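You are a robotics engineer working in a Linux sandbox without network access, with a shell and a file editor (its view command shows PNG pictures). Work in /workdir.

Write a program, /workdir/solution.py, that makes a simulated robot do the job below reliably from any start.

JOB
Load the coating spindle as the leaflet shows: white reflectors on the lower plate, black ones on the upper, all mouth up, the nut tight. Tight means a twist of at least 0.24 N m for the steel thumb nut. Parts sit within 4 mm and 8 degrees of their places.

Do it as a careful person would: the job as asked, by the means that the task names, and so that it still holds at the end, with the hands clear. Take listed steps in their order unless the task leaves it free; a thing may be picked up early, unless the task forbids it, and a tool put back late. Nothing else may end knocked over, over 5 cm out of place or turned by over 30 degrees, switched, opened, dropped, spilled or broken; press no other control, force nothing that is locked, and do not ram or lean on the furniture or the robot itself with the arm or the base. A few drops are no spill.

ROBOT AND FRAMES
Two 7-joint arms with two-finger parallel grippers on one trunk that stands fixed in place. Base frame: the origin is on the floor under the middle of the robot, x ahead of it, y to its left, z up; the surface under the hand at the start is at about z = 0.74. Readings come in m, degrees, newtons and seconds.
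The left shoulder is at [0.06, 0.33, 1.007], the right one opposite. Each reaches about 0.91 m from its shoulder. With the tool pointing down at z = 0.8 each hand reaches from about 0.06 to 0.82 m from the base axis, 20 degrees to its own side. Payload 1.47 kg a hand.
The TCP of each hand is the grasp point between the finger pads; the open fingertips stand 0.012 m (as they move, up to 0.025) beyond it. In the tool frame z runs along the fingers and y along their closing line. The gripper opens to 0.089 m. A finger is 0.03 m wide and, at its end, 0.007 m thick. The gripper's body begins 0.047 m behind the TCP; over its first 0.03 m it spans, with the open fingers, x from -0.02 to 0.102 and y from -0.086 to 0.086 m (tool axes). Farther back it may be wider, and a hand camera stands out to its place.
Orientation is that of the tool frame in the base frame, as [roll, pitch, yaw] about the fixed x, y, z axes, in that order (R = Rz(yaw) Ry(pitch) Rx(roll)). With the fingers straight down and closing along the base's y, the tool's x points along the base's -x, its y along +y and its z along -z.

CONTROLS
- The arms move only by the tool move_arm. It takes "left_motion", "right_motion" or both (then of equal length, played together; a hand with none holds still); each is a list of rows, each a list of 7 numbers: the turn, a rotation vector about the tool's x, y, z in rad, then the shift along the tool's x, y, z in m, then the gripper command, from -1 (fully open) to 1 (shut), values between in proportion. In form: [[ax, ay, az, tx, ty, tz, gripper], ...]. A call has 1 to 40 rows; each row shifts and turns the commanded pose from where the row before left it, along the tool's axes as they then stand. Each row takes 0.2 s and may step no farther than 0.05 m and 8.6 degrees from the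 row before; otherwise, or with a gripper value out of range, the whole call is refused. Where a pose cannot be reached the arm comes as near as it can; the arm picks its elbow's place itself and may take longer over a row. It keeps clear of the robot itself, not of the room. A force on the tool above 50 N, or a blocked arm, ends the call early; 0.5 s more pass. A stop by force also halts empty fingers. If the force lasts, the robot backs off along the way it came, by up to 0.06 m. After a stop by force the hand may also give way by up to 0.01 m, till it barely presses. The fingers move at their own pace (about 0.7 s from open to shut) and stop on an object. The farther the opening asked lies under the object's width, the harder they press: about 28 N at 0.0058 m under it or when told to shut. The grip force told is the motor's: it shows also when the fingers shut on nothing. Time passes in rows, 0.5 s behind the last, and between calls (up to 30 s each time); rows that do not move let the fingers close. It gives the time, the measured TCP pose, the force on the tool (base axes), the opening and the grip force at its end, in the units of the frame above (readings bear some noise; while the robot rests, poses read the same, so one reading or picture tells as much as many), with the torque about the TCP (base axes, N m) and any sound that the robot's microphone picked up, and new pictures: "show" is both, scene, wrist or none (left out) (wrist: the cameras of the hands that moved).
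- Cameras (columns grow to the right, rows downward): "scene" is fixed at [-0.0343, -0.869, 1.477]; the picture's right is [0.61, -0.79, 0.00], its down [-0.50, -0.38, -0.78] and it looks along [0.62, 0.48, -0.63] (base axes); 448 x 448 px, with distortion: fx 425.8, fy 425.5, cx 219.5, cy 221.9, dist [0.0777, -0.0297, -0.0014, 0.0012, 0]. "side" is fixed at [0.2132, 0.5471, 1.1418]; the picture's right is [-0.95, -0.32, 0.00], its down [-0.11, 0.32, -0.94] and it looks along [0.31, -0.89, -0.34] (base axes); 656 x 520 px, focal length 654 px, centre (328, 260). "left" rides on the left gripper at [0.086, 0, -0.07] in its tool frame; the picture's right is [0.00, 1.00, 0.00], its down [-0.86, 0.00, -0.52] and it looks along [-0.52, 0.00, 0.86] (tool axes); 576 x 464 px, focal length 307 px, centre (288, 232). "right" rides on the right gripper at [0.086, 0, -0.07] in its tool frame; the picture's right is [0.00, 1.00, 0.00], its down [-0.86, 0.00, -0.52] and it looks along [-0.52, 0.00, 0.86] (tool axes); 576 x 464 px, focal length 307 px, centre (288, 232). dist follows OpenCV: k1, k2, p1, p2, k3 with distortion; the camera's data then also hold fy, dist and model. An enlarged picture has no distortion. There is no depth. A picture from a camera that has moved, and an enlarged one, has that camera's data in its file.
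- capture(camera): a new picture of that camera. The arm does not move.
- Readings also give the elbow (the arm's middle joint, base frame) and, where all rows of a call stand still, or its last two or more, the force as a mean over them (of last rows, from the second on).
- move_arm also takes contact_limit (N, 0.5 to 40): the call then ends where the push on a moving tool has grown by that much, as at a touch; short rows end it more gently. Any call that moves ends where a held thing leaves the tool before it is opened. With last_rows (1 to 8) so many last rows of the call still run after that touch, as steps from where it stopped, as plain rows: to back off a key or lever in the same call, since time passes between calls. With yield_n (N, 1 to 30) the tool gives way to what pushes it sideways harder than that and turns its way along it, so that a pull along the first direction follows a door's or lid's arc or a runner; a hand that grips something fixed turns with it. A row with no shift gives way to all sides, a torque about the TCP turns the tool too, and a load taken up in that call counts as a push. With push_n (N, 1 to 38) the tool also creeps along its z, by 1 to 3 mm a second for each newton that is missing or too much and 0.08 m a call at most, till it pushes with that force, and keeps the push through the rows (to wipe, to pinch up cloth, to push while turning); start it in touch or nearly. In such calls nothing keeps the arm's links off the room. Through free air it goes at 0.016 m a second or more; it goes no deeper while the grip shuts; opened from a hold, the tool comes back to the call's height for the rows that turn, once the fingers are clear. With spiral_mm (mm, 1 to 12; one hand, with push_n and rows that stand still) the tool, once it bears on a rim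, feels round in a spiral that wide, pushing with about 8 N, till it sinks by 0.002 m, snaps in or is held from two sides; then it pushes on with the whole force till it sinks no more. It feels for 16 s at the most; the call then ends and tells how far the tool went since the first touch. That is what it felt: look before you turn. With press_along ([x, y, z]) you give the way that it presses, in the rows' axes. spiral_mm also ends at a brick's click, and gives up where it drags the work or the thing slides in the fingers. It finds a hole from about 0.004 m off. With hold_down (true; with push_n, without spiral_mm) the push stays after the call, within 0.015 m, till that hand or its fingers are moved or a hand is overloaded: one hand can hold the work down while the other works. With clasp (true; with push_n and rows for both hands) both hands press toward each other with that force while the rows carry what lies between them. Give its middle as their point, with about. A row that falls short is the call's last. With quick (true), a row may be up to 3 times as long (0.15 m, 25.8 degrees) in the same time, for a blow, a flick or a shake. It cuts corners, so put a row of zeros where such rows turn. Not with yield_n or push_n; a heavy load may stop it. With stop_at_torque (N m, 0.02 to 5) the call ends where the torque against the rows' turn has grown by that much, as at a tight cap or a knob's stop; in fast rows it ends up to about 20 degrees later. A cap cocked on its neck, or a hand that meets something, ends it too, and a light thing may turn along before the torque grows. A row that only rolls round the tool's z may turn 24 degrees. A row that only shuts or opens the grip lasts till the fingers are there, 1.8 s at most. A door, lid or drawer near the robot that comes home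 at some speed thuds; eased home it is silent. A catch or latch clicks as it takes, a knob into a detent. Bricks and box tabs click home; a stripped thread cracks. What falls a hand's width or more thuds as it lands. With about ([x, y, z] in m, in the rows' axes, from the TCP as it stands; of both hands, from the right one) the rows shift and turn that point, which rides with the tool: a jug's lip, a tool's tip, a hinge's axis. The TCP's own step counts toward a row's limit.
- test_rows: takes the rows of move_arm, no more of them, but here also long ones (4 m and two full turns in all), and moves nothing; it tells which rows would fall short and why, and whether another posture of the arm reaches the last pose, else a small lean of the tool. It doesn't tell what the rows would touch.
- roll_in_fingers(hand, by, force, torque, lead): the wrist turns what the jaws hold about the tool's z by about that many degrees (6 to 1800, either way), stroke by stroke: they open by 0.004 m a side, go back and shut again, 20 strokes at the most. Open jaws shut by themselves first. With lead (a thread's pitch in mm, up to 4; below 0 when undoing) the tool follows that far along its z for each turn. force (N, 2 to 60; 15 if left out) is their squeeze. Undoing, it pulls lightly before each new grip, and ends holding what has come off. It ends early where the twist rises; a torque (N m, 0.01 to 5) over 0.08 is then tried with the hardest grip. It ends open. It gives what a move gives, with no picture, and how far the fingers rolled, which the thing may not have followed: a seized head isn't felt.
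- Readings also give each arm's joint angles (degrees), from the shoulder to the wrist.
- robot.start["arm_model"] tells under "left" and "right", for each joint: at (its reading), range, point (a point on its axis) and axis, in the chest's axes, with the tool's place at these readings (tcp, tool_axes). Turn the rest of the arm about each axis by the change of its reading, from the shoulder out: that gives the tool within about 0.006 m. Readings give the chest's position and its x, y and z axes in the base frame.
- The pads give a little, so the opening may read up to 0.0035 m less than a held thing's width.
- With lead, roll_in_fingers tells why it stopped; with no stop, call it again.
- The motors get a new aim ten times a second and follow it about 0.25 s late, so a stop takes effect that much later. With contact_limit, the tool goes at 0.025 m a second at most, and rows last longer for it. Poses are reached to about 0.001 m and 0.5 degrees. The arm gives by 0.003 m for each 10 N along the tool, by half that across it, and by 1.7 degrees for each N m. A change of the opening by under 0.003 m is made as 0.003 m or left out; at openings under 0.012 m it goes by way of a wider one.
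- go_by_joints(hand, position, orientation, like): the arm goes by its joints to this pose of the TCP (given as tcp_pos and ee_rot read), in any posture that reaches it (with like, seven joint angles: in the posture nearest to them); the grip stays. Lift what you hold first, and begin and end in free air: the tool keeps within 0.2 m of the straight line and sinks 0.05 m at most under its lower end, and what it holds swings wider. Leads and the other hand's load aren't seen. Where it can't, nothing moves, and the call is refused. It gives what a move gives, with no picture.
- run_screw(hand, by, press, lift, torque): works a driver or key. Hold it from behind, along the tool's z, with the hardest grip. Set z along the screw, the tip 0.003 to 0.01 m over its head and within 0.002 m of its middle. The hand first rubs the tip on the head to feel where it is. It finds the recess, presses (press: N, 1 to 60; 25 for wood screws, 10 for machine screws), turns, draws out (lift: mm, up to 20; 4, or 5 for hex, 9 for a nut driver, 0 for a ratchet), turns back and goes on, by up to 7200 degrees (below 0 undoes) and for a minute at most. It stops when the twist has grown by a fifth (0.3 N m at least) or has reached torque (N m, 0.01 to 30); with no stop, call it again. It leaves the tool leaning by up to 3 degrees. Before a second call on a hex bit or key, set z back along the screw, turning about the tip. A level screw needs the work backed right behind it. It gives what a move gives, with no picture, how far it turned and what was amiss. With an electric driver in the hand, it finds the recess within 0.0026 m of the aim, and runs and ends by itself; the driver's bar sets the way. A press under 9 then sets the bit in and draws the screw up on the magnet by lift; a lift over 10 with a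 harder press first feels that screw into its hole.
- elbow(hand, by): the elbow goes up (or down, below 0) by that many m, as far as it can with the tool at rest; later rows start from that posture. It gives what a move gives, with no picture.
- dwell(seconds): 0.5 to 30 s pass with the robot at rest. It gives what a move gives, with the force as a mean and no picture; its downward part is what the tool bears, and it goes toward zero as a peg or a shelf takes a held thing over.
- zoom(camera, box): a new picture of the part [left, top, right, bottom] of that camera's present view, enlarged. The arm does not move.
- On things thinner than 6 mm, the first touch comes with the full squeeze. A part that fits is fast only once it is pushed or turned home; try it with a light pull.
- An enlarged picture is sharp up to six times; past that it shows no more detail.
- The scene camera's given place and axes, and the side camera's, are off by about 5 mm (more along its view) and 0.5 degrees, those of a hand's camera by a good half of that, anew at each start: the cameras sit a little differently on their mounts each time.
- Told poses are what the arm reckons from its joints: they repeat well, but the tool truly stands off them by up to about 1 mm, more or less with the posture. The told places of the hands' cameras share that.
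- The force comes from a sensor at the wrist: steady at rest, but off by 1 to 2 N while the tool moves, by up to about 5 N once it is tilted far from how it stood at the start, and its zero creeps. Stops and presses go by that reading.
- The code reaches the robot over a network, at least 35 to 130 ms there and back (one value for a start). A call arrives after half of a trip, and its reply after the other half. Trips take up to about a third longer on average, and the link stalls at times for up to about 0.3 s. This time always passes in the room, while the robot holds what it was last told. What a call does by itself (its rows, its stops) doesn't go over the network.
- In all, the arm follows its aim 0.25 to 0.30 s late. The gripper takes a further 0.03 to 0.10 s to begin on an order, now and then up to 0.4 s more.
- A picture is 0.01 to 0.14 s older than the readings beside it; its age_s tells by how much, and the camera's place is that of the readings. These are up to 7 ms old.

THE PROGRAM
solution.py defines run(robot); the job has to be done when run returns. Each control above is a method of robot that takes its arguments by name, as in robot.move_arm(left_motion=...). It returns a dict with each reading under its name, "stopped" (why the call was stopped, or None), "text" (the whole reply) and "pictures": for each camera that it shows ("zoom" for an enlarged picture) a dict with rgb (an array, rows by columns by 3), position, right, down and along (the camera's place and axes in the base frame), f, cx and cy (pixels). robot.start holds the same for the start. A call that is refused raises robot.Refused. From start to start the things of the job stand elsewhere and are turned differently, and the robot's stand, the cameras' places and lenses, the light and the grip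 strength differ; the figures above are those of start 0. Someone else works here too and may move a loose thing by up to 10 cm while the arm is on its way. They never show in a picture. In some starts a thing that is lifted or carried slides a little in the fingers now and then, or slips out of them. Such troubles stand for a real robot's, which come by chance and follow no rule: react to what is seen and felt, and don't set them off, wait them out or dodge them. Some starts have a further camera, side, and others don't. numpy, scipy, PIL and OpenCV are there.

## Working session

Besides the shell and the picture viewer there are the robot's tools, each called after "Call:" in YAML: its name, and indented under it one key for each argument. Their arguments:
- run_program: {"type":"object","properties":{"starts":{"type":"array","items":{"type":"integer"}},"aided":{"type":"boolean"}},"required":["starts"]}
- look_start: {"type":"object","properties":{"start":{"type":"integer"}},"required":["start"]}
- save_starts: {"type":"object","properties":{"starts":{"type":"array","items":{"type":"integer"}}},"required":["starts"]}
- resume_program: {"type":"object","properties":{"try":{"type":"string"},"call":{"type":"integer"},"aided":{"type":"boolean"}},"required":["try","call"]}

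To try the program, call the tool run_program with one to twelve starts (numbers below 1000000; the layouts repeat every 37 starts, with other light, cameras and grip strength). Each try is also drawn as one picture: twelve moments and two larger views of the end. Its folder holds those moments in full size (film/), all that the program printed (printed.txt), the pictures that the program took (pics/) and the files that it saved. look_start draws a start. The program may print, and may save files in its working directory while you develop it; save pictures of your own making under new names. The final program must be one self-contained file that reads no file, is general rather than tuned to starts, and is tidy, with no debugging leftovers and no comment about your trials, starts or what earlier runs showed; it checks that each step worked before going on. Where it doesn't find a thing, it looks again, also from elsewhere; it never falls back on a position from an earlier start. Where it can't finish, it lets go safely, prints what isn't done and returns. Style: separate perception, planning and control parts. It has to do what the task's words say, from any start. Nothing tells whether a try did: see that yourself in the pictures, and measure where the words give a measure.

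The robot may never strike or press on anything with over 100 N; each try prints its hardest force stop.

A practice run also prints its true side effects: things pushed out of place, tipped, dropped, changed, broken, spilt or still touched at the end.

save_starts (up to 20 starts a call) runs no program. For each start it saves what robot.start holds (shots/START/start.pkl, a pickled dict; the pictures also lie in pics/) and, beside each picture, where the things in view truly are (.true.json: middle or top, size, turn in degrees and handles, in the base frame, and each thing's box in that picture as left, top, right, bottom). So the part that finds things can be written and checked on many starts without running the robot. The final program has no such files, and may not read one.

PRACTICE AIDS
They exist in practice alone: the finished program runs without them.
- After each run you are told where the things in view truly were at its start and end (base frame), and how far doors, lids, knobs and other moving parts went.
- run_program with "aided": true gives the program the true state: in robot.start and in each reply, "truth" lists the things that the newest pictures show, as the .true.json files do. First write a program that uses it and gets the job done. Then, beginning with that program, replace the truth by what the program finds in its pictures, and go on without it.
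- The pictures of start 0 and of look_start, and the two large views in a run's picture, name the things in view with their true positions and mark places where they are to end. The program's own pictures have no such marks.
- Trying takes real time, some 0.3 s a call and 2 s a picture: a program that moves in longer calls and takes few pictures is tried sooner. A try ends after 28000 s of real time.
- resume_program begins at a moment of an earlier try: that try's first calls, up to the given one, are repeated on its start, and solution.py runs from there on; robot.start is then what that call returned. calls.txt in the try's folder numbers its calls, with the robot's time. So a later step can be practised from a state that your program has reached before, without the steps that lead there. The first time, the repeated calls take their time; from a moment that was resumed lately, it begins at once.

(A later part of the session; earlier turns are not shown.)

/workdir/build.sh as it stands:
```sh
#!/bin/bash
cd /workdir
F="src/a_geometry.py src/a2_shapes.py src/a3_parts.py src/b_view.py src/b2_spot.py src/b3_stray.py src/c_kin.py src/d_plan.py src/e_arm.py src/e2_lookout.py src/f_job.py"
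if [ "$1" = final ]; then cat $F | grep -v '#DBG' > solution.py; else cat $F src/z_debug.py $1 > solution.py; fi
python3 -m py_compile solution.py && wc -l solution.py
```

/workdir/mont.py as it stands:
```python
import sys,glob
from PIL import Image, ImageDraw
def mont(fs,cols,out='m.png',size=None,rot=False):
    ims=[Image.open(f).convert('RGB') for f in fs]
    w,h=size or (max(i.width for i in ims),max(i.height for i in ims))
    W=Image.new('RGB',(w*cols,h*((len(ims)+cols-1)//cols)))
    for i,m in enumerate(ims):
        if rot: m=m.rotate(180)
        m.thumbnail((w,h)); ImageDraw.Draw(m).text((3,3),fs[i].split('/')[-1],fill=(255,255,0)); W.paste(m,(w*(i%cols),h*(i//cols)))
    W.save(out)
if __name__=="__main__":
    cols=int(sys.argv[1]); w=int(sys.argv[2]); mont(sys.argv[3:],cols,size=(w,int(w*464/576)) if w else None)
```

Call:
run_program:
  starts: [112,114,117,120,123,127,130,133,136,141,143,146]

```text
start 112: the program ran to its end; ended at 707 s after 403 calls; force stops 0; side effects: none; picture: runs/030_start112/film.png
truly, at the start (base frame, m): tier plate middle [0.735, -0.172, 0.753], turned -97.0 degrees; brass spacer middle [0.561, -0.156, 0.751], turned 90.0 degrees; white raw reflector middle [0.446, -0.293, 0.756], turned 8.0 degrees; white raw reflector middle [0.522, -0.046, 0.756], turned -171.0 degrees; white raw reflector middle [0.526, -0.303, 0.756], turned -158.0 degrees; white raw reflector middle [0.885, -0.059, 0.756], turned 152.0 degrees; tier plate middle [0.707, -0.523, 0.753], turned -98.0 degrees; brass spacer middle [0.585, -0.595, 0.751], turned -34.0 degrees; black raw reflector middle [0.469, -0.413, 0.756], turned 99.0 degrees; black raw reflector middle [0.429, -0.528, 0.756], turned -175.0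 degrees; black raw reflector middle [0.783, -0.336, 0.756], turned -163.0 degrees; black raw reflector middle [0.646, -0.715, 0.756], turned 35.0 degrees; shield disc middle [0.519, 0.07, 0.747], turned 135.0 degrees; lot ring middle [0.581, -0.229, 0.745], turned 36.0 degrees; steel thumb nut middle [0.754, -0.041, 0.747], turned 170.0 degrees; coating spindle middle [0.66, -0.34, 0.815], turned -90.0 degrees
truly, at the end (base frame, m): tier plate middle [0.66, -0.34, 0.769], turned 180.0 degrees; brass spacer middle [0.66, -0.34, 0.794], turned 73.0 degrees; white raw reflector middle [0.699, -0.379, 0.785], turned -10.0 degrees; white raw reflector middle [0.621, -0.3, 0.785], turned 145.0 degrees; white raw reflector middle [0.699, -0.301, 0.785], turned -88.0 degrees; white raw reflector middle [0.621, -0.379, 0.785], turned 127.0 degrees; tier plate middle [0.66, -0.34, 0.818], turned -90.0 degrees; brass spacer middle [0.66, -0.34, 0.843], turned -14.0 degrees; black raw reflector middle [0.7, -0.38, 0.834], turned 102.0 degrees; black raw reflector middle [0.621, -0.3, 0.834], turned -140.0 degrees; black raw reflector middle [0.7, -0.301, 0.834], turned 168.0 degrees; black raw reflector middle [0.621, -0.379, 0.834], turned 66.0 degrees; shield disc middle [0.661, -0.34, 0.861], turned 95.0 degrees; lot ring middle [0.66, -0.34, 0.873], turned 51.0 degrees; steel thumb nut middle [0.66, -0.34, 0.885], turned 120.0 degrees; coating spindle middle [0.66, -0.34, 0.815], turned -90.0 degrees
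Setback: the arm falls short of its aim.
Setback: the thumb nut has left the fingers.
The nut withstands a twist of 0.40 N m.
The spindle is loaded and the nut is tight.

start 114: the program ran to its end; ended at 704 s after 414 calls; force stops 0; side effects: none; picture: runs/030_start114/film.png
truly, at the start (base frame, m): tier plate middle [0.682, -0.134, 0.753], turned 167.0 degrees; brass spacer middle [0.435, -0.5, 0.751], turned -137.0 degrees; white raw reflector middle [0.498, -0.148, 0.756], turned 131.0 degrees; white raw reflector middle [0.523, -0.337, 0.756], turned -85.0 degrees; white raw reflector middle [0.377, -0.141, 0.756], turned -50.0 degrees; white raw reflector middle [0.393, -0.327, 0.756], turned 36.0 degrees; tier plate middle [0.731, -0.539, 0.753], turned -95.0 degrees; brass spacer middle [0.764, -0.331, 0.751], turned 87.0 degrees; black raw reflector middle [0.43, -0.594, 0.756], turned -102.0 degrees; black raw reflector middle [0.534, -0.505, 0.756], turned -173.0 degrees; black raw reflector middle [0.46, -0.42, 0.756], turned -69.0 degrees; black raw reflector middle [0.55, -0.627, 0.756], turned 158.0 degrees; shield disc middle [0.552, 0.113, 0.747], turned 83.0 degrees; lot ring middle [0.643, 0.0, 0.745], turned 135.0 degrees; steel thumb nut middle [0.723, 0.104, 0.747], turned -162.0 degrees
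truly, at the end (base frame, m): tier plate middle [0.66, -0.34, 0.769], turned 180.0 degrees; brass spacer middle [0.66, -0.339, 0.794], turned 161.0 degrees; white raw reflector middle [0.699, -0.379, 0.785], turned 90.0 degrees; white raw reflector middle [0.7, -0.3, 0.785], turned -68.0 degrees; white raw reflector middle [0.621, -0.379, 0.785], turned -64.0 degrees; white raw reflector middle [0.621, -0.3, 0.785], turned 22.0 degrees; tier plate middle [0.661, -0.34, 0.818], turned -89.0 degrees; brass spacer middle [0.661, -0.34, 0.843], turned 83.0 degrees; black raw reflector middle [0.622, -0.379, 0.834], turned -73.0 degrees; black raw reflector middle [0.7, -0.3, 0.834], turned -146.0 degrees; black raw reflector middle [0.701, -0.379, 0.834], turned -54.0 degrees; black raw reflector middle [0.621, -0.3, 0.834], turned -165.0 degrees; shield disc middle [0.661, -0.339, 0.861], turned 43.0 degrees; lot ring middle [0.661, -0.34, 0.873], turned 105.0 degrees; steel thumb nut middle [0.66, -0.34, 0.885], turned 90.0 degrees; coating spindle middle [0.66, -0.34, 0.815], turned -90.0 degrees
Setback: the tier plate isn't where it was.
Setback: the tier plate has left the fingers.
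The nut withstands a twist of 0.38 N m.
The spindle is loaded and the nut is tight.

start 117: the program ran to its end; ended at 650 s after 359 calls; force stops 0; side effects: none; picture: runs/030_start117/film.png
truly, at the start (base frame, m): tier plate middle [0.701, -0.226, 0.753], turned -85.0 degrees; brass spacer middle [0.502, -0.306, 0.751], turned 14.0 degrees; white raw reflector middle [0.755, -0.506, 0.756], turned -177.0 degrees; white raw reflector middle [0.497, -0.24, 0.756], turned -127.0 degrees; white raw reflector middle [0.67, -0.084, 0.756], turned 38.0 degrees; white raw reflector middle [0.851, -0.008, 0.756], turned -101.0 degrees; tier plate middle [0.637, -0.607, 0.753], turned -90.0 degrees; brass spacer middle [0.582, -0.173, 0.751], turned 96.0 degrees; black raw reflector middle [0.487, -0.42, 0.756], turned -23.0 degrees; black raw reflector middle [0.655, -0.778, 0.756], turned -109.0 degrees; black raw reflector middle [0.469, -0.507, 0.756], turned -132.0 degrees; black raw reflector middle [0.489, -0.626, 0.756], turned -57.0 degrees; shield disc middle [0.58, 0.078, 0.747], turned 67.0 degrees; lot ring middle [0.4, -0.302, 0.745], turned -107.0 degrees; steel thumb nut middle [0.581, -0.231, 0.747], turned 85.0 degrees; coating spindle middle [0.66, -0.39, 0.815], turned -90.0 degrees
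truly, at the end (base frame, m): tier plate middle [0.66, -0.39, 0.769], turned 180.0 degrees; brass spacer middle [0.66, -0.39, 0.794], turned -86.0 degrees; white raw reflector middle [0.7, -0.43, 0.785], turned -79.0 degrees; white raw reflector middle [0.7, -0.351, 0.785], turned -120.0 degrees; white raw reflector middle [0.621, -0.351, 0.785], turned 2.0 degrees; white raw reflector middle [0.62, -0.43, 0.785], turned -106.0 degrees; tier plate middle [0.66, -0.39, 0.818], turned -91.0 degrees; brass spacer middle [0.66, -0.39, 0.843], turned 51.0 degrees; black raw reflector middle [0.701, -0.351, 0.834], turned -13.0 degrees; black raw reflector middle [0.621, -0.429, 0.834], turned -81.0 degrees; black raw reflector middle [0.7, -0.431, 0.834], turned -117.0 degrees; black raw reflector middle [0.622, -0.35, 0.834], turned -21.0 degrees; shield disc middle [0.66, -0.39, 0.861], turned 22.0 degrees; lot ring middle [0.66, -0.391, 0.873], turned -117.0 degrees; steel thumb nut middle [0.66, -0.39, 0.885], turned 33.0 degrees; coating spindle middle [0.66, -0.39, 0.815], turned -90.0 degrees
The nut withstands a twist of 0.36 N m.
The spindle is loaded and the nut is tight.

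start 120: the program ran to its end; ended at 664 s after 354 calls; force stops 0; side effects: none; picture: runs/030_start120/film.png
truly, at the start (base frame, m): tier plate middle [0.695, -0.26, 0.753], turned -97.0 degrees; brass spacer middle [0.436, -0.67, 0.751], turned -37.0 degrees; white raw reflector middle [0.491, -0.374, 0.756], turned -16.0 degrees; white raw reflector middle [0.333, -0.285, 0.756], turned 27.0 degrees; white raw reflector middle [0.88, -0.139, 0.756], turned 67.0 degrees; white raw reflector middle [0.314, -0.122, 0.756], turned 120.0 degrees; tier plate middle [0.654, -0.619, 0.753], turned 97.0 degrees; brass spacer middle [0.596, -0.765, 0.751], turned -145.0 degrees; black raw reflector middle [0.417, -0.455, 0.756], turned 71.0 degrees; black raw reflector middle [0.398, -0.543, 0.756], turned 84.0 degrees; black raw reflector middle [0.479, -0.789, 0.756], turned -155.0 degrees; black raw reflector middle [0.509, -0.579, 0.756], turned -40.0 degrees; shield disc middle [0.553, -0.16, 0.747], turned 87.0 degrees; lot ring middle [0.605, -0.058, 0.745], turned 118.0 degrees; steel thumb nut middle [0.684, -0.022, 0.747], turned -167.0 degrees; coating spindle middle [0.61, -0.44, 0.815], turned -90.0 degrees
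truly, at the end (base frame, m): tier plate middle [0.61, -0.44, 0.818], turned -91.0 degrees; brass spacer middle [0.61, -0.44, 0.794], turned -22.0 degrees; white raw reflector middle [0.649, -0.401, 0.785], turned 4.0 degrees; white raw reflector middle [0.57, -0.4, 0.785], turned -107.0 degrees; white raw reflector middle [0.57, -0.48, 0.785], turned 116.0 degrees; white raw reflector middle [0.649, -0.48, 0.785], turned 64.0 degrees; tier plate middle [0.61, -0.44, 0.769], turned 180.0 degrees; brass spacer middle [0.61, -0.44, 0.843], turned -115.0 degrees; black raw reflector middle [0.65, -0.48, 0.834], turned 76.0 degrees; black raw reflector middle [0.571, -0.4, 0.834], turned 104.0 degrees; black raw reflector middle [0.57, -0.479, 0.834], turned -110.0 degrees; black raw reflector middle [0.65, -0.401, 0.834], turned -16.0 degrees; shield disc middle [0.611, -0.44, 0.861], turned 57.0 degrees; lot ring middle [0.611, -0.44, 0.873], turned 84.0 degrees; steel thumb nut middle [0.61, -0.44, 0.885], turned -54.0 degrees; coating spindle middle [0.61, -0.44, 0.815], turned -90.0 degrees
The nut withstands a twist of 0.41 N m.
The spindle is loaded and the nut is tight.

start 123: the program ran to its end; ended at 716 s after 392 calls; force stops 0; side effects: none; picture: runs/030_start123/film.png
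truly, at the start (base frame, m): tier plate middle [0.797, -0.035, 0.753], turned 73.0 degrees; brass spacer middle [0.677, -0.134, 0.751], turned 177.0 degrees; white raw reflector middle [0.473, -0.269, 0.756], turned -81.0 degrees; white raw reflector middle [0.547, -0.131, 0.756], turned 82.0 degrees; white raw reflector middle [0.442, -0.131, 0.756], turned 47.0 degrees; white raw reflector middle [0.562, -0.209, 0.756], turned 175.0 degrees; tier plate middle [0.671, -0.581, 0.753], turned 173.0 degrees; brass spacer middle [0.531, -0.543, 0.751], turned 53.0 degrees; black raw reflector middle [0.409, -0.351, 0.756], turned -47.0 degrees; black raw reflector middle [0.437, -0.485, 0.756], turned -19.0 degrees; black raw reflector middle [0.727, -0.395, 0.756], turned -118.0 degrees; black raw reflector middle [0.459, -0.723, 0.756], turned -56.0 degrees; shield disc middle [0.401, 0.009, 0.747], turned -8.0 degrees; lot ring middle [0.674, -0.209, 0.745], turned 18.0 degrees; steel thumb nut middle [0.567, -0.291, 0.747], turned 22.0 degrees; coating spindle middle [0.61, -0.39, 0.815], turned -90.0 degrees
truly, at the end (base frame, m): tier plate middle [0.61, -0.39, 0.818], turned -1.0 degrees; brass spacer middle [0.61, -0.39, 0.843], turned 152.0 degrees; white raw reflector middle [0.65, -0.351, 0.785], turned -75.0 degrees; white raw reflector middle [0.572, -0.35, 0.785], turned 47.0 degrees; white raw reflector middle [0.57, -0.429, 0.785], turned 37.0 degrees; white raw reflector middle [0.649, -0.431, 0.785], turned 116.0 degrees; tier plate middle [0.61, -0.39, 0.769], turned 179.0 degrees; brass spacer middle [0.61, -0.39, 0.794], turned 60.0 degrees; black raw reflector middle [0.572, -0.35, 0.834], turned -43.0 degrees; black raw reflector middle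 [0.65, -0.43, 0.834], turned -10.0 degrees; black raw reflector middle [0.65, -0.351, 0.834], turned -112.0 degrees; black raw reflector middle [0.57, -0.429, 0.834], turned -16.0 degrees; shield disc middle [0.61, -0.39, 0.861], turned -58.0 degrees; lot ring middle [0.609, -0.39, 0.873], turned 2.0 degrees; steel thumb nut middle [0.61, -0.39, 0.885], turned 59.0 degrees; coating spindle middle [0.61, -0.39, 0.815], turned -90.0 degrees
The nut withstands a twist of 0.33 N m.
The spindle is loaded and the nut is tight.

start 127: the program ran to its end; ended at 771 s after 450 calls; force stops 0; side effects: none; picture: runs/030_start127/film.png
truly, at the start (base frame, m): tier plate middle [0.743, -0.14, 0.753], turned -95.0 degrees; brass spacer middle [0.639, -0.505, 0.751], turned -177.0 degrees; white raw reflector middle [0.553, -0.105, 0.756], turned -40.0 degrees; white raw reflector middle [0.485, -0.384, 0.756], turned 178.0 degrees; white raw reflector middle [0.469, -0.276, 0.756], turned -82.0 degrees; white raw reflector middle [0.742, 0.096, 0.756], turned 27.0 degrees; tier plate middle [0.704, -0.662, 0.753], turned -99.0 degrees; brass spacer middle [0.772, -0.412, 0.751], turned 92.0 degrees; black raw reflector middle [0.612, -0.221, 0.756], turned 153.0 degrees; black raw reflector middle [0.457, -0.484, 0.756], turned -132.0 degrees; black raw reflector middle [0.449, -0.667, 0.756], turned 9.0 degrees; black raw reflector middle [0.749, -0.515, 0.756], turned -158.0 degrees; shield disc middle [0.634, 0.002, 0.747], turned 1.0 degrees; lot ring middle [0.519, -0.183, 0.745], turned 16.0 degrees; steel thumb nut middle [0.605, 0.114, 0.747], turned -33.0 degrees; coating spindle middle [0.66, -0.34, 0.815], turned -90.0 degrees
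truly, at the end (base frame, m): tier plate middle [0.66, -0.34, 0.769], turned -179.0 degrees; brass spacer middle [0.66, -0.34, 0.843], turned -163.0 degrees; white raw reflector middle [0.621, -0.301, 0.785], turned 61.0 degrees; white raw reflector middle [0.7, -0.3, 0.785], turned -162.0 degrees; white raw reflector middle [0.7, -0.38, 0.785], turned -108.0 degrees; white raw reflector middle [0.621, -0.38, 0.785], turned 27.0 degrees; tier plate middle [0.66, -0.34, 0.818], turned -90.0 degrees; brass spacer middle [0.66, -0.34, 0.794], turned 17.0 degrees; black raw reflector middle [0.7, -0.3, 0.834], turned 76.0 degrees; black raw reflector middle [0.7, -0.379, 0.834], turned -117.0 degrees; black raw reflector middle [0.621, -0.379, 0.834], turned 43.0 degrees; black raw reflector middle [0.621, -0.301, 0.834], turned -135.0 degrees; shield disc middle [0.661, -0.34, 0.861], turned -25.0 degrees; lot ring middle [0.66, -0.34, 0.873], turned -4.0 degrees; steel thumb nut middle [0.66, -0.34, 0.885], turned -97.0 degrees; coating spindle middle [0.66, -0.34, 0.815], turned -90.0 degrees
Setback: the fingers missed the white reflector.
Setback: the white reflector has left the fingers.
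The nut withstands a twist of 0.39 N m.
The spindle is loaded and the nut is tight.

start 130: the program ran to its end; ended at 763 s after 437 calls; force stops 0; side effects: none; picture: runs/030_start130/film.png
truly, at the start (base frame, m): tier plate middle [0.695, -0.21, 0.753], turned -97.0 degrees; brass spacer middle [0.547, -0.558, 0.751], turned -146.0 degrees; white raw reflector middle [0.481, -0.065, 0.756], turned 69.0 degrees; white raw reflector middle [0.412, -0.163, 0.756], turned -32.0 degrees; white raw reflector middle [0.555, -0.178, 0.756], turned 77.0 degrees; white raw reflector middle [0.351, -0.402, 0.756], turned -104.0 degrees; tier plate middle [0.692, -0.586, 0.753], turned -82.0 degrees; brass spacer middle [0.419, -0.615, 0.751], turned 47.0 degrees; black raw reflector middle [0.455, -0.368, 0.756], turned -126.0 degrees; black raw reflector middle [0.456, -0.546, 0.756], turned -101.0 degrees; black raw reflector middle [0.734, -0.375, 0.756], turned 40.0 degrees; black raw reflector middle [0.483, -0.619, 0.756], turned -177.0 degrees; shield disc middle [0.735, 0.023, 0.747], turned 120.0 degrees; lot ring middle [0.603, 0.016, 0.745], turned 39.0 degrees; steel thumb nut middle [0.488, -0.272, 0.747], turned 73.0 degrees; coating spindle middle [0.61, -0.39, 0.815], turned -90.0 degrees
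truly, at the end (base frame, m): tier plate middle [0.61, -0.39, 0.818], turned -180.0 degrees; white raw reflector middle [0.571, -0.351, 0.785], turned 25.0 degrees; white raw reflector middle [0.65, -0.43, 0.785], turned -71.0 degrees; white raw reflector middle [0.65, -0.351, 0.785], turned 106.0 degrees; white raw reflector middle [0.571, -0.43, 0.785], turned -67.0 degrees; tier plate middle [0.61, -0.39, 0.769], turned 0.0 degrees; brass spacer middle [0.611, -0.39, 0.843], turned 33.0 degrees; black raw reflector middle [0.65, -0.429, 0.834], turned -126.0 degrees; black raw reflector middle [0.571, -0.351, 0.834], turned -74.0 degrees; black raw reflector middle [0.65, -0.351, 0.834], turned 46.0 degrees; black raw reflector middle [0.571, -0.43, 0.834], turned -147.0 degrees; shield disc middle [0.611, -0.39, 0.861], turned 85.0 degrees; lot ring middle [0.611, -0.39, 0.873], turned 6.0 degrees; steel thumb nut middle [0.61, -0.39, 0.885], turned 37.0 degrees; coating spindle middle [0.61, -0.39, 0.815], turned -90.0 degrees; folded blue shorts middle [0.544, 0.468, 0.764], turned -89.0 degrees
Setback: the tier plate can't be made out in the fingers.
Setback: the white reflector has left the fingers.
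The nut withstands a twist of 0.35 N m.
The spindle is loaded and the nut is tight.

start 133: the program ran to its end; ended at 693 s after 408 calls; force stops 0; side effects: none; picture: runs/030_start133/film.png
truly, at the start (base frame, m): tier plate middle [0.676, -0.173, 0.753], turned 169.0 degrees; brass spacer middle [0.535, -0.412, 0.751], turned 120.0 degrees; white raw reflector middle [0.539, -0.175, 0.756], turned 80.0 degrees; white raw reflector middle [0.464, -0.261, 0.756], turned -176.0 degrees; white raw reflector middle [0.858, -0.072, 0.756], turned 167.0 degrees; white raw reflector middle [0.369, -0.133, 0.756], turned -8.0 degrees; tier plate middle [0.71, -0.633, 0.753], turned 141.0 degrees; brass spacer middle [0.782, -0.478, 0.751], turned -151.0 degrees; black raw reflector middle [0.622, -0.46, 0.756], turned -18.0 degrees; black raw reflector middle [0.469, -0.38, 0.756], turned -166.0 degrees; black raw reflector middle [0.415, -0.516, 0.756], turned -95.0 degrees; black raw reflector middle [0.536, -0.548, 0.756], turned -172.0 degrees; shield disc middle [0.571, 0.005, 0.747], turned 50.0 degrees; lot ring middle [0.471, -0.185, 0.745], turned 107.0 degrees; steel thumb nut middle [0.756, -0.342, 0.747], turned -9.0 degrees; coating spindle middle [0.66, -0.34, 0.815], turned -90.0 degrees
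truly, at the end (base frame, m): tier plate middle [0.727, -0.187, 0.753], turned 170.0 degrees; brass spacer middle [0.535, -0.412, 0.751], turned 120.0 degrees; white raw reflector middle [0.539, -0.175, 0.756], turned 80.0 degrees; white raw reflector middle [0.464, -0.261, 0.756], turned -176.0 degrees; white raw reflector middle [0.858, -0.072, 0.756], turned 167.0 degrees; white raw reflector middle [0.369, -0.133, 0.756], turned -8.0 degrees; tier plate middle [0.71, -0.633, 0.753], turned 141.0 degrees; brass spacer middle [0.782, -0.478, 0.751], turned -151.0 degrees; black raw reflector middle [0.622, -0.46, 0.756], turned -18.0 degrees; black raw reflector middle [0.469, -0.38, 0.756], turned -166.0 degrees; black raw reflector middle [0.415, -0.516, 0.756], turned -95.0 degrees; black raw reflector middle [0.536, -0.548, 0.756], turned -172.0 degrees; shield disc middle [0.571, 0.005, 0.747], turned 50.0 degrees; lot ring middle [0.471, -0.185, 0.745], turned 107.0 degrees; steel thumb nut middle [0.501, -0.096, 0.747], turned 21.0 degrees; coating spindle middle [0.66, -0.34, 0.815], turned -90.0 degrees
Setback: the fingers missed the tier plate.
Setback: the tier plate isn't where it was.
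Setback: the fingers met something on their way down to the thumb nut.
Setback: the fingers met something on their way down to the thumb nut.
Setback: the fingers met something on their way down to the thumb nut.
Setback: the fingers met something on their way down to the thumb nut.
Setback: the fingers met something on their way down to the thumb nut.
Setback: the fingers met something on their way down to the thumb nut.
Setback: the fingers met something on their way down to the thumb nut.
Setback: the fingers met something on their way down to the thumb nut.
Setback: the fingers met something on their way down to the thumb nut.
Setback: the fingers met something on their way down to the thumb nut.
Not done: load a tier plate, load a brass spacer, load a white reflector, load a white reflector, load a white reflector, load a white reflector, load a tier plate, load a brass spacer, load a black reflector, load a black reflector, load a black reflector, load a black reflector, load a shield disc, load a lot ring, load a thumb nut, tighten the nut

start 136: the program ran to its end; ended at 598 s after 346 calls; force stops 0; side effects: none; picture: runs/030_start136/film.png
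truly, at the start (base frame, m): tier plate middle [0.728, -0.113, 0.753], turned -84.0 degrees; brass spacer middle [0.768, -0.401, 0.751], turned 116.0 degrees; white raw reflector middle [0.593, -0.229, 0.756], turned -22.0 degrees; white raw reflector middle [0.424, -0.202, 0.756], turned 91.0 degrees; white raw reflector middle [0.499, -0.294, 0.756], turned 14.0 degrees; white raw reflector middle [0.601, -0.131, 0.756], turned 99.0 degrees; tier plate middle [0.739, -0.529, 0.753], turned -83.0 degrees; brass spacer middle [0.58, -0.434, 0.751], turned -167.0 degrees; black raw reflector middle [0.457, -0.541, 0.756], turned 9.0 degrees; black raw reflector middle [0.551, -0.526, 0.756], turned -146.0 degrees; black raw reflector middle [0.434, -0.401, 0.756], turned 30.0 degrees; black raw reflector middle [0.816, -0.671, 0.756], turned -129.0 degrees; shield disc middle [0.378, -0.077, 0.747], turned -15.0 degrees; lot ring middle [0.647, 0.055, 0.745], turned 67.0 degrees; steel thumb nut middle [0.589, -0.024, 0.747], turned -42.0 degrees
truly, at the end (base frame, m): tier plate middle [0.66, -0.34, 0.818], turned -90.0 degrees; brass spacer middle [0.661, -0.34, 0.794], turned 20.0 degrees; white raw reflector middle [0.699, -0.301, 0.785], turned -4.0 degrees; white raw reflector middle [0.621, -0.38, 0.785], turned 87.0 degrees; white raw reflector middle [0.7, -0.379, 0.785], turned -6.0 degrees; white raw reflector middle [0.621, -0.301, 0.785], turned 63.0 degrees; tier plate middle [0.66, -0.34, 0.769], turned 0.0 degrees; brass spacer middle [0.66, -0.34, 0.843], turned -63.0 degrees; black raw reflector middle [0.621, -0.301, 0.834], turned 45.0 degrees; black raw reflector middle [0.7, -0.301, 0.834], turned -120.0 degrees; black raw reflector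 middle [0.699, -0.379, 0.834], turned 34.0 degrees; black raw reflector middle [0.62, -0.38, 0.834], turned -80.0 degrees; shield disc middle [0.66, -0.34, 0.861], turned -56.0 degrees; lot ring middle [0.66, -0.34, 0.873], turned 32.0 degrees; steel thumb nut middle [0.66, -0.34, 0.885], turned -100.0 degrees; coating spindle middle [0.66, -0.34, 0.815], turned -90.0 degrees
The nut withstands a twist of 0.35 N m.
The spindle is loaded and the nut is tight.

start 141: the program ran to its end; ended at 673 s after 389 calls; force stops 0; side effects: none; picture: runs/030_start141/film.png
truly, at the start (base frame, m): tier plate middle [0.734, -0.205, 0.753], turned -106.0 degrees; brass spacer middle [0.548, -0.472, 0.751], turned -132.0 degrees; white raw reflector middle [0.487, -0.303, 0.756], turned -8.0 degrees; white raw reflector middle [0.459, -0.179, 0.756], turned -86.0 degrees; white raw reflector middle [0.587, -0.248, 0.756], turned 171.0 degrees; white raw reflector middle [0.551, -0.16, 0.756], turned -161.0 degrees; tier plate middle [0.705, -0.611, 0.753], turned -119.0 degrees; brass spacer middle [0.494, -0.383, 0.751], turned -5.0 degrees; black raw reflector middle [0.524, -0.615, 0.756], turned 157.0 degrees; black raw reflector middle [0.341, -0.444, 0.756], turned 131.0 degrees; black raw reflector middle [0.41, -0.637, 0.756], turned 62.0 degrees; black raw reflector middle [0.433, -0.453, 0.756], turned -5.0 degrees; shield disc middle [0.376, -0.049, 0.747], turned -44.0 degrees; lot ring middle [0.714, -0.016, 0.745], turned -27.0 degrees; steel thumb nut middle [0.743, 0.048, 0.747], turned -63.0 degrees; coating spindle middle [0.66, -0.39, 0.815], turned -90.0 degrees
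truly, at the end (base frame, m): tier plate middle [0.66, -0.39, 0.769], turned -91.0 degrees; brass spacer middle [0.661, -0.39, 0.794], turned -112.0 degrees; white raw reflector middle [0.699, -0.431, 0.785], turned -28.0 degrees; white raw reflector middle [0.62, -0.428, 0.785], turned -90.0 degrees; white raw reflector middle [0.7, -0.351, 0.785], turned 178.0 degrees; white raw reflector middle [0.622, -0.35, 0.785], turned 165.0 degrees; tier plate middle [0.66, -0.39, 0.818], turned -90.0 degrees; brass spacer middle [0.66, -0.39, 0.843], turned 29.0 degrees; black raw reflector middle [0.7, -0.429, 0.834], turned 178.0 degrees; black raw reflector middle [0.621, -0.429, 0.834], turned 147.0 degrees; black raw reflector middle [0.621, -0.35, 0.834], turned 105.0 degrees; black raw reflector middle [0.699, -0.35, 0.834], turned 16.0 degrees; shield disc middle [0.661, -0.39, 0.861], turned -87.0 degrees; lot ring middle [0.66, -0.391, 0.873], turned -56.0 degrees; steel thumb nut middle [0.66, -0.39, 0.885], turned -173.0 degrees; coating spindle middle [0.66, -0.39, 0.815], turned -90.0 degrees
Setback: the fingers missed the tier plate.
The nut withstands a twist of 0.41 N m.
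The spindle is loaded and the nut is tight.

start 143: the program ran to its end; ended at 662 s after 374 calls; force stops 0; side effects: none; picture: runs/030_start143/film.png
truly, at the start (base frame, m): tier plate middle [0.672, 0.059, 0.753], turned 105.0 degrees; brass spacer middle [0.729, -0.262, 0.751], turned 2.0 degrees; white raw reflector middle [0.358, -0.315, 0.756], turned 48.0 degrees; white raw reflector middle [0.574, -0.091, 0.756], turned -24.0 degrees; white raw reflector middle [0.687, -0.176, 0.756], turned -111.0 degrees; white raw reflector middle [0.457, -0.211, 0.756], turned 153.0 degrees; tier plate middle [0.695, -0.52, 0.753], turned -83.0 degrees; brass spacer middle [0.481, -0.363, 0.751], turned -158.0 degrees; black raw reflector middle [0.442, -0.524, 0.756], turned 37.0 degrees; black raw reflector middle [0.527, -0.445, 0.756], turned -92.0 degrees; black raw reflector middle [0.652, -0.659, 0.756], turned 47.0 degrees; black raw reflector middle [0.532, -0.551, 0.756], turned 126.0 degrees; shield disc middle [0.407, -0.024, 0.747], turned -117.0 degrees; lot ring middle [0.567, -0.174, 0.745], turned -2.0 degrees; steel thumb nut middle [0.541, 0.021, 0.747], turned 3.0 degrees; coating spindle middle [0.61, -0.34, 0.815], turned -90.0 degrees
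truly, at the end (base frame, m): tier plate middle [0.61, -0.34, 0.818], turned 89.0 degrees; brass spacer middle [0.61, -0.34, 0.794], turned -1.0 degrees; white raw reflector middle [0.57, -0.301, 0.785], turned -62.0 degrees; white raw reflector middle [0.649, -0.299, 0.785], turned -110.0 degrees; white raw reflector middle [0.65, -0.378, 0.785], turned 122.0 degrees; tier plate middle [0.61, -0.34, 0.769], turned 1.0 degrees; brass spacer middle [0.61, -0.34, 0.843], turned 157.0 degrees; black raw reflector middle [0.572, -0.3, 0.834], turned 67.0 degrees; black raw reflector middle [0.651, -0.301, 0.834], turned -101.0 degrees; black raw reflector middle [0.57, -0.379, 0.834], turned 71.0 degrees; black raw reflector middle [0.649, -0.38, 0.834], turned 146.0 degrees; shield disc middle [0.611, -0.34, 0.861], turned -157.0 degrees; lot ring middle [0.611, -0.34, 0.873], turned -17.0 degrees; steel thumb nut middle [0.61, -0.34, 0.885], turned -54.0 degrees; coating spindle middle [0.61, -0.34, 0.815], turned -90.0 degrees; folded blue shorts middle [0.544, 0.519, 0.764], turned -89.0 degrees
Setback: the white reflector isn't where it was.
The nut withstands a twist of 0.33 N m.
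The spindle is loaded and the nut is tight.

start 146: the program ran to its end; ended at 739 s after 434 calls; force stops 0; side effects: none; picture: runs/030_start146/film.png
truly, at the start (base frame, m): tier plate middle [0.705, -0.155, 0.753], turned -97.0 degrees; brass spacer middle [0.551, -0.521, 0.751], turned 42.0 degrees; white raw reflector middle [0.523, -0.171, 0.756], turned -85.0 degrees; white raw reflector middle [0.528, -0.272, 0.756], turned -168.0 degrees; white raw reflector middle [0.488, -0.374, 0.756], turned -130.0 degrees; white raw reflector middle [0.619, 0.133, 0.756], turned 104.0 degrees; tier plate middle [0.745, -0.52, 0.753], turned -83.0 degrees; brass spacer middle [0.777, -0.311, 0.751], turned 120.0 degrees; black raw reflector middle [0.386, -0.303, 0.756], turned -142.0 degrees; black raw reflector middle [0.438, -0.505, 0.756], turned -42.0 degrees; black raw reflector middle [0.612, -0.451, 0.756], turned 70.0 degrees; black raw reflector middle [0.556, -0.631, 0.756], turned -126.0 degrees; shield disc middle [0.428, -0.033, 0.747], turned -68.0 degrees; lot ring middle [0.738, 0.026, 0.745], turned 107.0 degrees; steel thumb nut middle [0.878, -0.052, 0.747], turned -109.0 degrees
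truly, at the end (base frame, m): tier plate middle [0.661, -0.339, 0.818], turned -90.0 degrees; brass spacer middle [0.661, -0.339, 0.843], turned 70.0 degrees; white raw reflector middle [0.621, -0.301, 0.785], turned -120.0 degrees; white raw reflector middle [0.7, -0.3, 0.785], turned -157.0 degrees; white raw reflector middle [0.701, -0.379, 0.785], turned 159.0 degrees; white raw reflector middle [0.621, -0.38, 0.785], turned 66.0 degrees; tier plate middle [0.661, -0.34, 0.769], turned 1.0 degrees; brass spacer middle [0.66, -0.34, 0.794], turned 114.0 degrees; black raw reflector middle [0.621, -0.3, 0.834], turned -138.0 degrees; black raw reflector middle [0.701, -0.379, 0.834], turned -21.0 degrees; black raw reflector middle [0.7, -0.3, 0.834], turned 167.0 degrees; black raw reflector middle [0.621, -0.379, 0.834], turned -101.0 degrees; shield disc middle [0.661, -0.34, 0.861], turned -107.0 degrees; lot ring middle [0.661, -0.339, 0.873], turned 76.0 degrees; steel thumb nut middle [0.66, -0.34, 0.885], turned 50.0 degrees; coating spindle middle [0.66, -0.34, 0.815], turned -90.0 degrees
Setback: the brass spacer isn't where it was.
Setback: the tier plate has left the fingers.
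The nut withstands a twist of 0.36 N m.
The spindle is loaded and the nut is tight.
```

View /workdir/runs/030_start133/film.png

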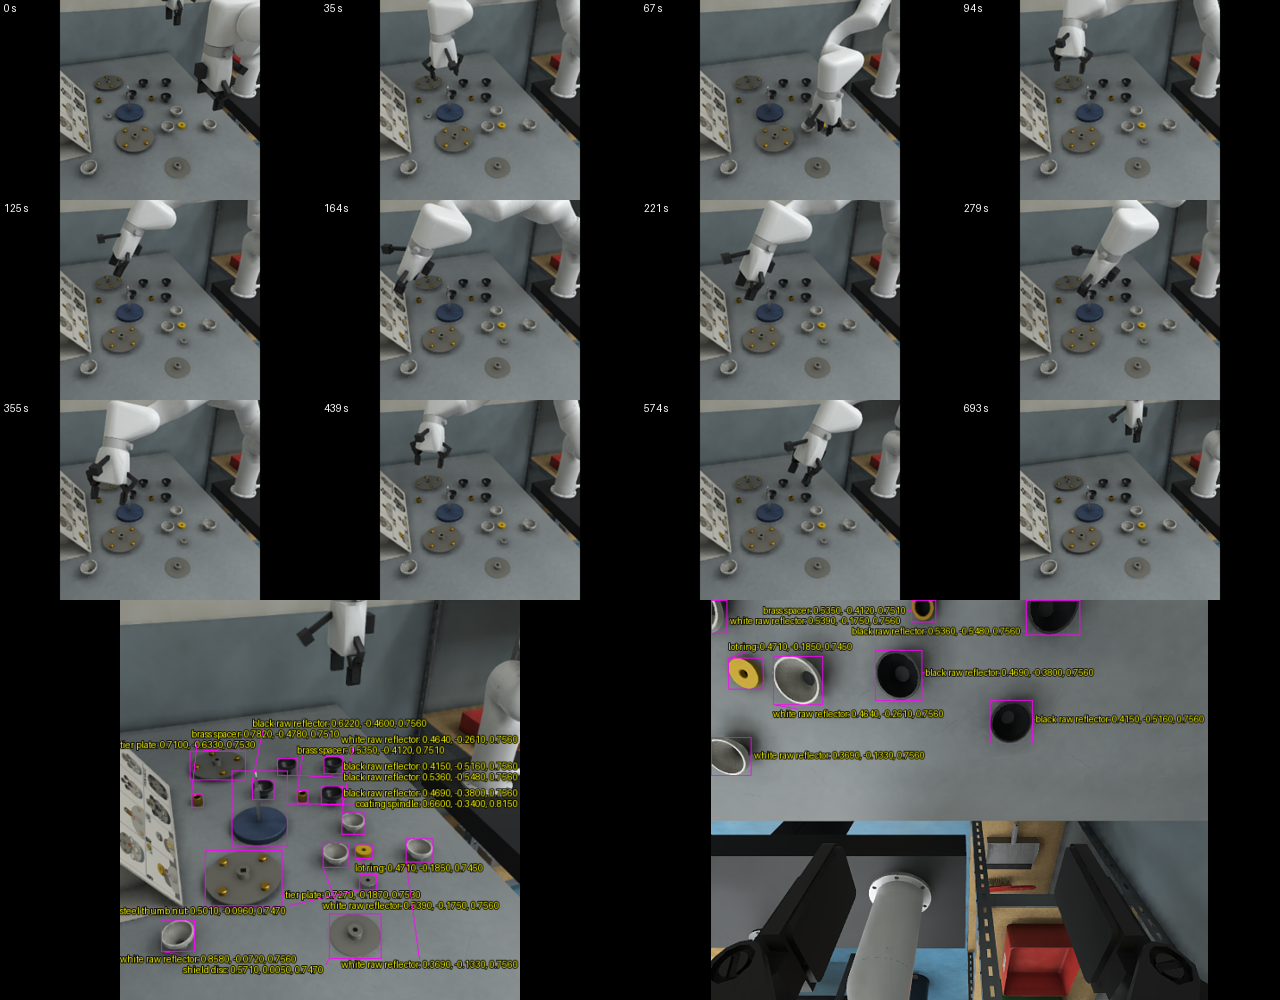

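```bash
cd /workdir; ls runs/030_start133 runs/030_start133/pics | head -150 | tr '\n' ' '; head -c 1500 runs/030_start133/calls.txt
```

```text
runs/030_start133: calls.txt film film.png pics printed.txt solution.py  runs/030_start133/pics: 000_left.json 000_left.png 000_right.json 000_right.png 000_scene.json 000_scene.png 000_side.json 000_side.png 005_right.json 005_right.png 007_right.json 007_right.png 010_right.json 010_right.png 012_right.json 012_right.png 014_right.json 014_right.png 017_right.json 017_right.png 020_right.json 020_right.png 021_zoom.json 021_zoom.png 024_right.json 024_right.png 025_zoom.json 025_zoom.png 027_right.json 027_right.png 028_zoom.json 028_zoom.png 031_right.json 031_right.png 032_zoom.json 032_zoom.png 036_right.json 036_right.png 052_right.json 052_right.png 062_zoom.json 062_zoom.png 065_zoom.json 065_zoom.png 067_zoom.json 067_zoom.png 071_right.json 071_right.png 075_zoom.json 075_zoom.png 077_zoom.json 077_zoom.png 079_zoom.json 079_zoom.png 082_right.json 082_right.png 084_right.json 084_right.png 087_right.json 087_right.png 089_right.json 089_right.png 092_right.json 092_right.png 094_right.json 094_right.png 097_zoom.json 097_zoom.png 099_zoom.json 099_zoom.png 101_zoom.json 101_zoom.png 104_zoom.json 104_zoom.png 106_zoom.json 106_zoom.png 108_zoom.json 108_zoom.png 110_zoom.json 110_zoom.png 113_zoom.json 113_zoom.png 115_zoom.json 115_zoom.png 117_zoom.json 117_zoom.png 119_zoom.json 119_zoom.png 122_zoom.json 122_zoom.png 124_zoom.json 124_zoom.png 126_zoom.json 126_zoom.png 129_zoom.json 129_zoom.png 131_zoom.json 131_zoom.png 134_zoom.json 134_zoom.png 136_zoom.json 136_zoom.png 138_right.json 138_right.png 140_right.json 140_right.png 143_right.json 143_right.png 145_right.json 145_right.png 148_right.json 148_right.png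 150_right.json 150_right.png 152_right.json 152_right.png 155_right.json 155_right.png 157_right.json 157_right.png 159_zoom.json 159_zoom.png 161_zoom.json 161_zoom.png 164_zoom.json 164_zoom.png 166_zoom.json 166_zoom.png 168_zoom.json 168_zoom.png 170_zoom.json 170_zoom.png 172_zoom.json 172_zoom.png 175_zoom.json 175_zoom.png 177_zoom.json 177_zoom.png 179_zoom.json 179_zoom.png 181_zoom.json 1 1.0 s move_arm
2 4.3 s move_arm
3 6.9 s go_by_joints
4 7.0 s capture
5 11.0 s go_by_joints
6 11.1 s capture
7 12.5 s go_by_joints
8 12.6 s capture
9 14.0 s go_by_joints
10 14.1 s capture
11 17.1 s go_by_joints
12 17.2 s capture
13 19.6 s go_by_joints
14 19.7 s capture
15 35.0 s go_by_joints
16 35.1 s capture
17 37.1 s zoom
18 40.7 s go_by_joints
19 40.8 s capture
20 42.7 s zoom
21 45.4 s go_by_joints
22 45.5 s capture
23 47.2 s zoom
24 49.1 s go_by_joints
25 49.2 s capture
26 50.7 s zoom
27 53.8 s move_arm
28 56.0 s go_by_joints
29 56.1 s capture
30 57.7 s move_arm
31 60.0 s move_arm
32 61.6 s move_arm
33 63.6 s move_arm
34 66.5 s go_by_joints
35 67.5 s move_arm
36 69.7 s move_arm
37 70.7 s move_arm
38 73.7 s move_arm
39 74.5 s move_arm
40 75.4 s move_arm
41 78.2 s go_by_joints
42 78.3 s capture
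43 80.2 s move_arm
44 82.5 s move_arm
45 83.5 s move_arm
46 84.5 s move_arm
47 85.8 s move_arm
48 87.0 s move_arm
49 89.1 s go_by_joints
50 89.2 s zoom
51 94.0 s go_by_joints
52 94.1 s zoom
53 96.5 s go_by_joints
54 96.6 s zoom
55 100.7 s move_arm
56 103.3 s go_by_joints
57 103.4 s capture
58 105.7 s move_arm
59 107.0 s go_by_joints
60 107.1 s zoom
61 108.5 s go_by_joints
62 108.5 s zoom
63 110.9 s go_by_joints
64 111.0 s zoom
65 114.7 s go_by_joints
66 114.8 s capture
67 119.3 s go_by_joints
68 119.4 s capture
69 125.2 s go_by_joints
70 125.3 s capture
71 128.8 s go_by_joints
72 128.9 s capture
73 134.1 s go_by_joints
74 134.4 s capture
75 139.3 s go_by_joints
76 139.4 s capture
77
```

```bash
cd /workdir && ./build.sh
```

```text
2185 solution.py
```

Call:
run_program:
  starts: [133]
  aided: true

```text
start 133: the program ran to its end; ended at 849 s after 490 calls; force stops 0; side effects: none; picture: runs/031_start133/film.png
truly, at the start (base frame, m): tier plate middle [0.676, -0.173, 0.753], turned 169.0 degrees; brass spacer middle [0.535, -0.412, 0.751], turned 120.0 degrees; white raw reflector middle [0.539, -0.175, 0.756], turned 80.0 degrees; white raw reflector middle [0.464, -0.261, 0.756], turned -176.0 degrees; white raw reflector middle [0.858, -0.072, 0.756], turned 167.0 degrees; white raw reflector middle [0.369, -0.133, 0.756], turned -8.0 degrees; tier plate middle [0.71, -0.633, 0.753], turned 141.0 degrees; brass spacer middle [0.782, -0.478, 0.751], turned -151.0 degrees; black raw reflector middle [0.622, -0.46, 0.756], turned -18.0 degrees; black raw reflector middle [0.469, -0.38, 0.756], turned -166.0 degrees; black raw reflector middle [0.415, -0.516, 0.756], turned -95.0 degrees; black raw reflector middle [0.536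, -0.548, 0.756], turned -172.0 degrees; shield disc middle [0.571, 0.005, 0.747], turned 50.0 degrees; lot ring middle [0.471, -0.185, 0.745], turned 107.0 degrees; steel thumb nut middle [0.756, -0.342, 0.747], turned -9.0 degrees; coating spindle middle [0.66, -0.34, 0.815], turned -90.0 degrees
truly, at the end (base frame, m): tier plate middle [0.66, -0.34, 0.769], turned -179.0 degrees; brass spacer middle [0.661, -0.34, 0.843], turned -133.0 degrees; white raw reflector middle [0.698, -0.3, 0.785], turned 75.0 degrees; white raw reflector middle [0.699, -0.378, 0.785], turned 100.0 degrees; white raw reflector middle [0.621, -0.38, 0.785], turned 172.0 degrees; white raw reflector middle [0.62, -0.3, 0.785], turned -58.0 degrees; tier plate middle [0.66, -0.34, 0.818], turned -180.0 degrees; brass spacer middle [0.66, -0.339, 0.794], turned -144.0 degrees; black raw reflector middle [0.7, -0.3, 0.834], turned 67.0 degrees; black raw reflector middle [0.701, -0.379, 0.834], turned -168.0 degrees; black raw reflector middle [0.621, -0.379, 0.834], turned -70.0 degrees; black raw reflector middle [0.621, -0.301, 0.834], turned -143.0 degrees; shield disc middle [0.66, -0.34, 0.861], turned 15.0 degrees; lot ring middle [0.66, -0.339, 0.873], turned 130.0 degrees; steel thumb nut middle [0.66, -0.34, 0.885], turned -36.0 degrees; coating spindle middle [0.66, -0.34, 0.815], turned -90.0 degrees
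Setback: the fingers missed the thumb nut.
Setback: the arm falls short of its aim.
Setback: the brass spacer has left the fingers.
Setback: the lot ring has left the fingers.
The nut withstands a twist of 0.39 N m.
The spindle is loaded and the nut is tight.
```

```bash
cd /workdir && cat runs/030_start133/pics/062_zoom.json; echo; P=runs/030_start133/pics; python3 mont.py 4 400 $P/052_right.png $P/062_zoom.png $P/065_zoom.png $P/067_zoom.png $P/071_right.png $P/075_zoom.png $P/077_zoom.png $P/079_zoom.png $P/082_right.png $P/084_right.png $P/087_right.png $P/089_right.png; grep -a "   mount" runs/031_start133/log.txt | tail -1
```

```text
{"position": [0.6864, -0.036, 1.0916], "right": [-0.5085, -0.861, -0.0024], "down": [-0.8609, 0.5084, 0.018], "along": [-0.0143, 0.0113, -0.9998], "f": 671.2, "cx": 45.1, "cy": 369.9, "age_s": 0.022}
  44.5 #26    mount [2.42 1.27 1.97] [ 0.09 -0.17 -0.11] spindle [ 660.48 -339.32  740.  ]
```

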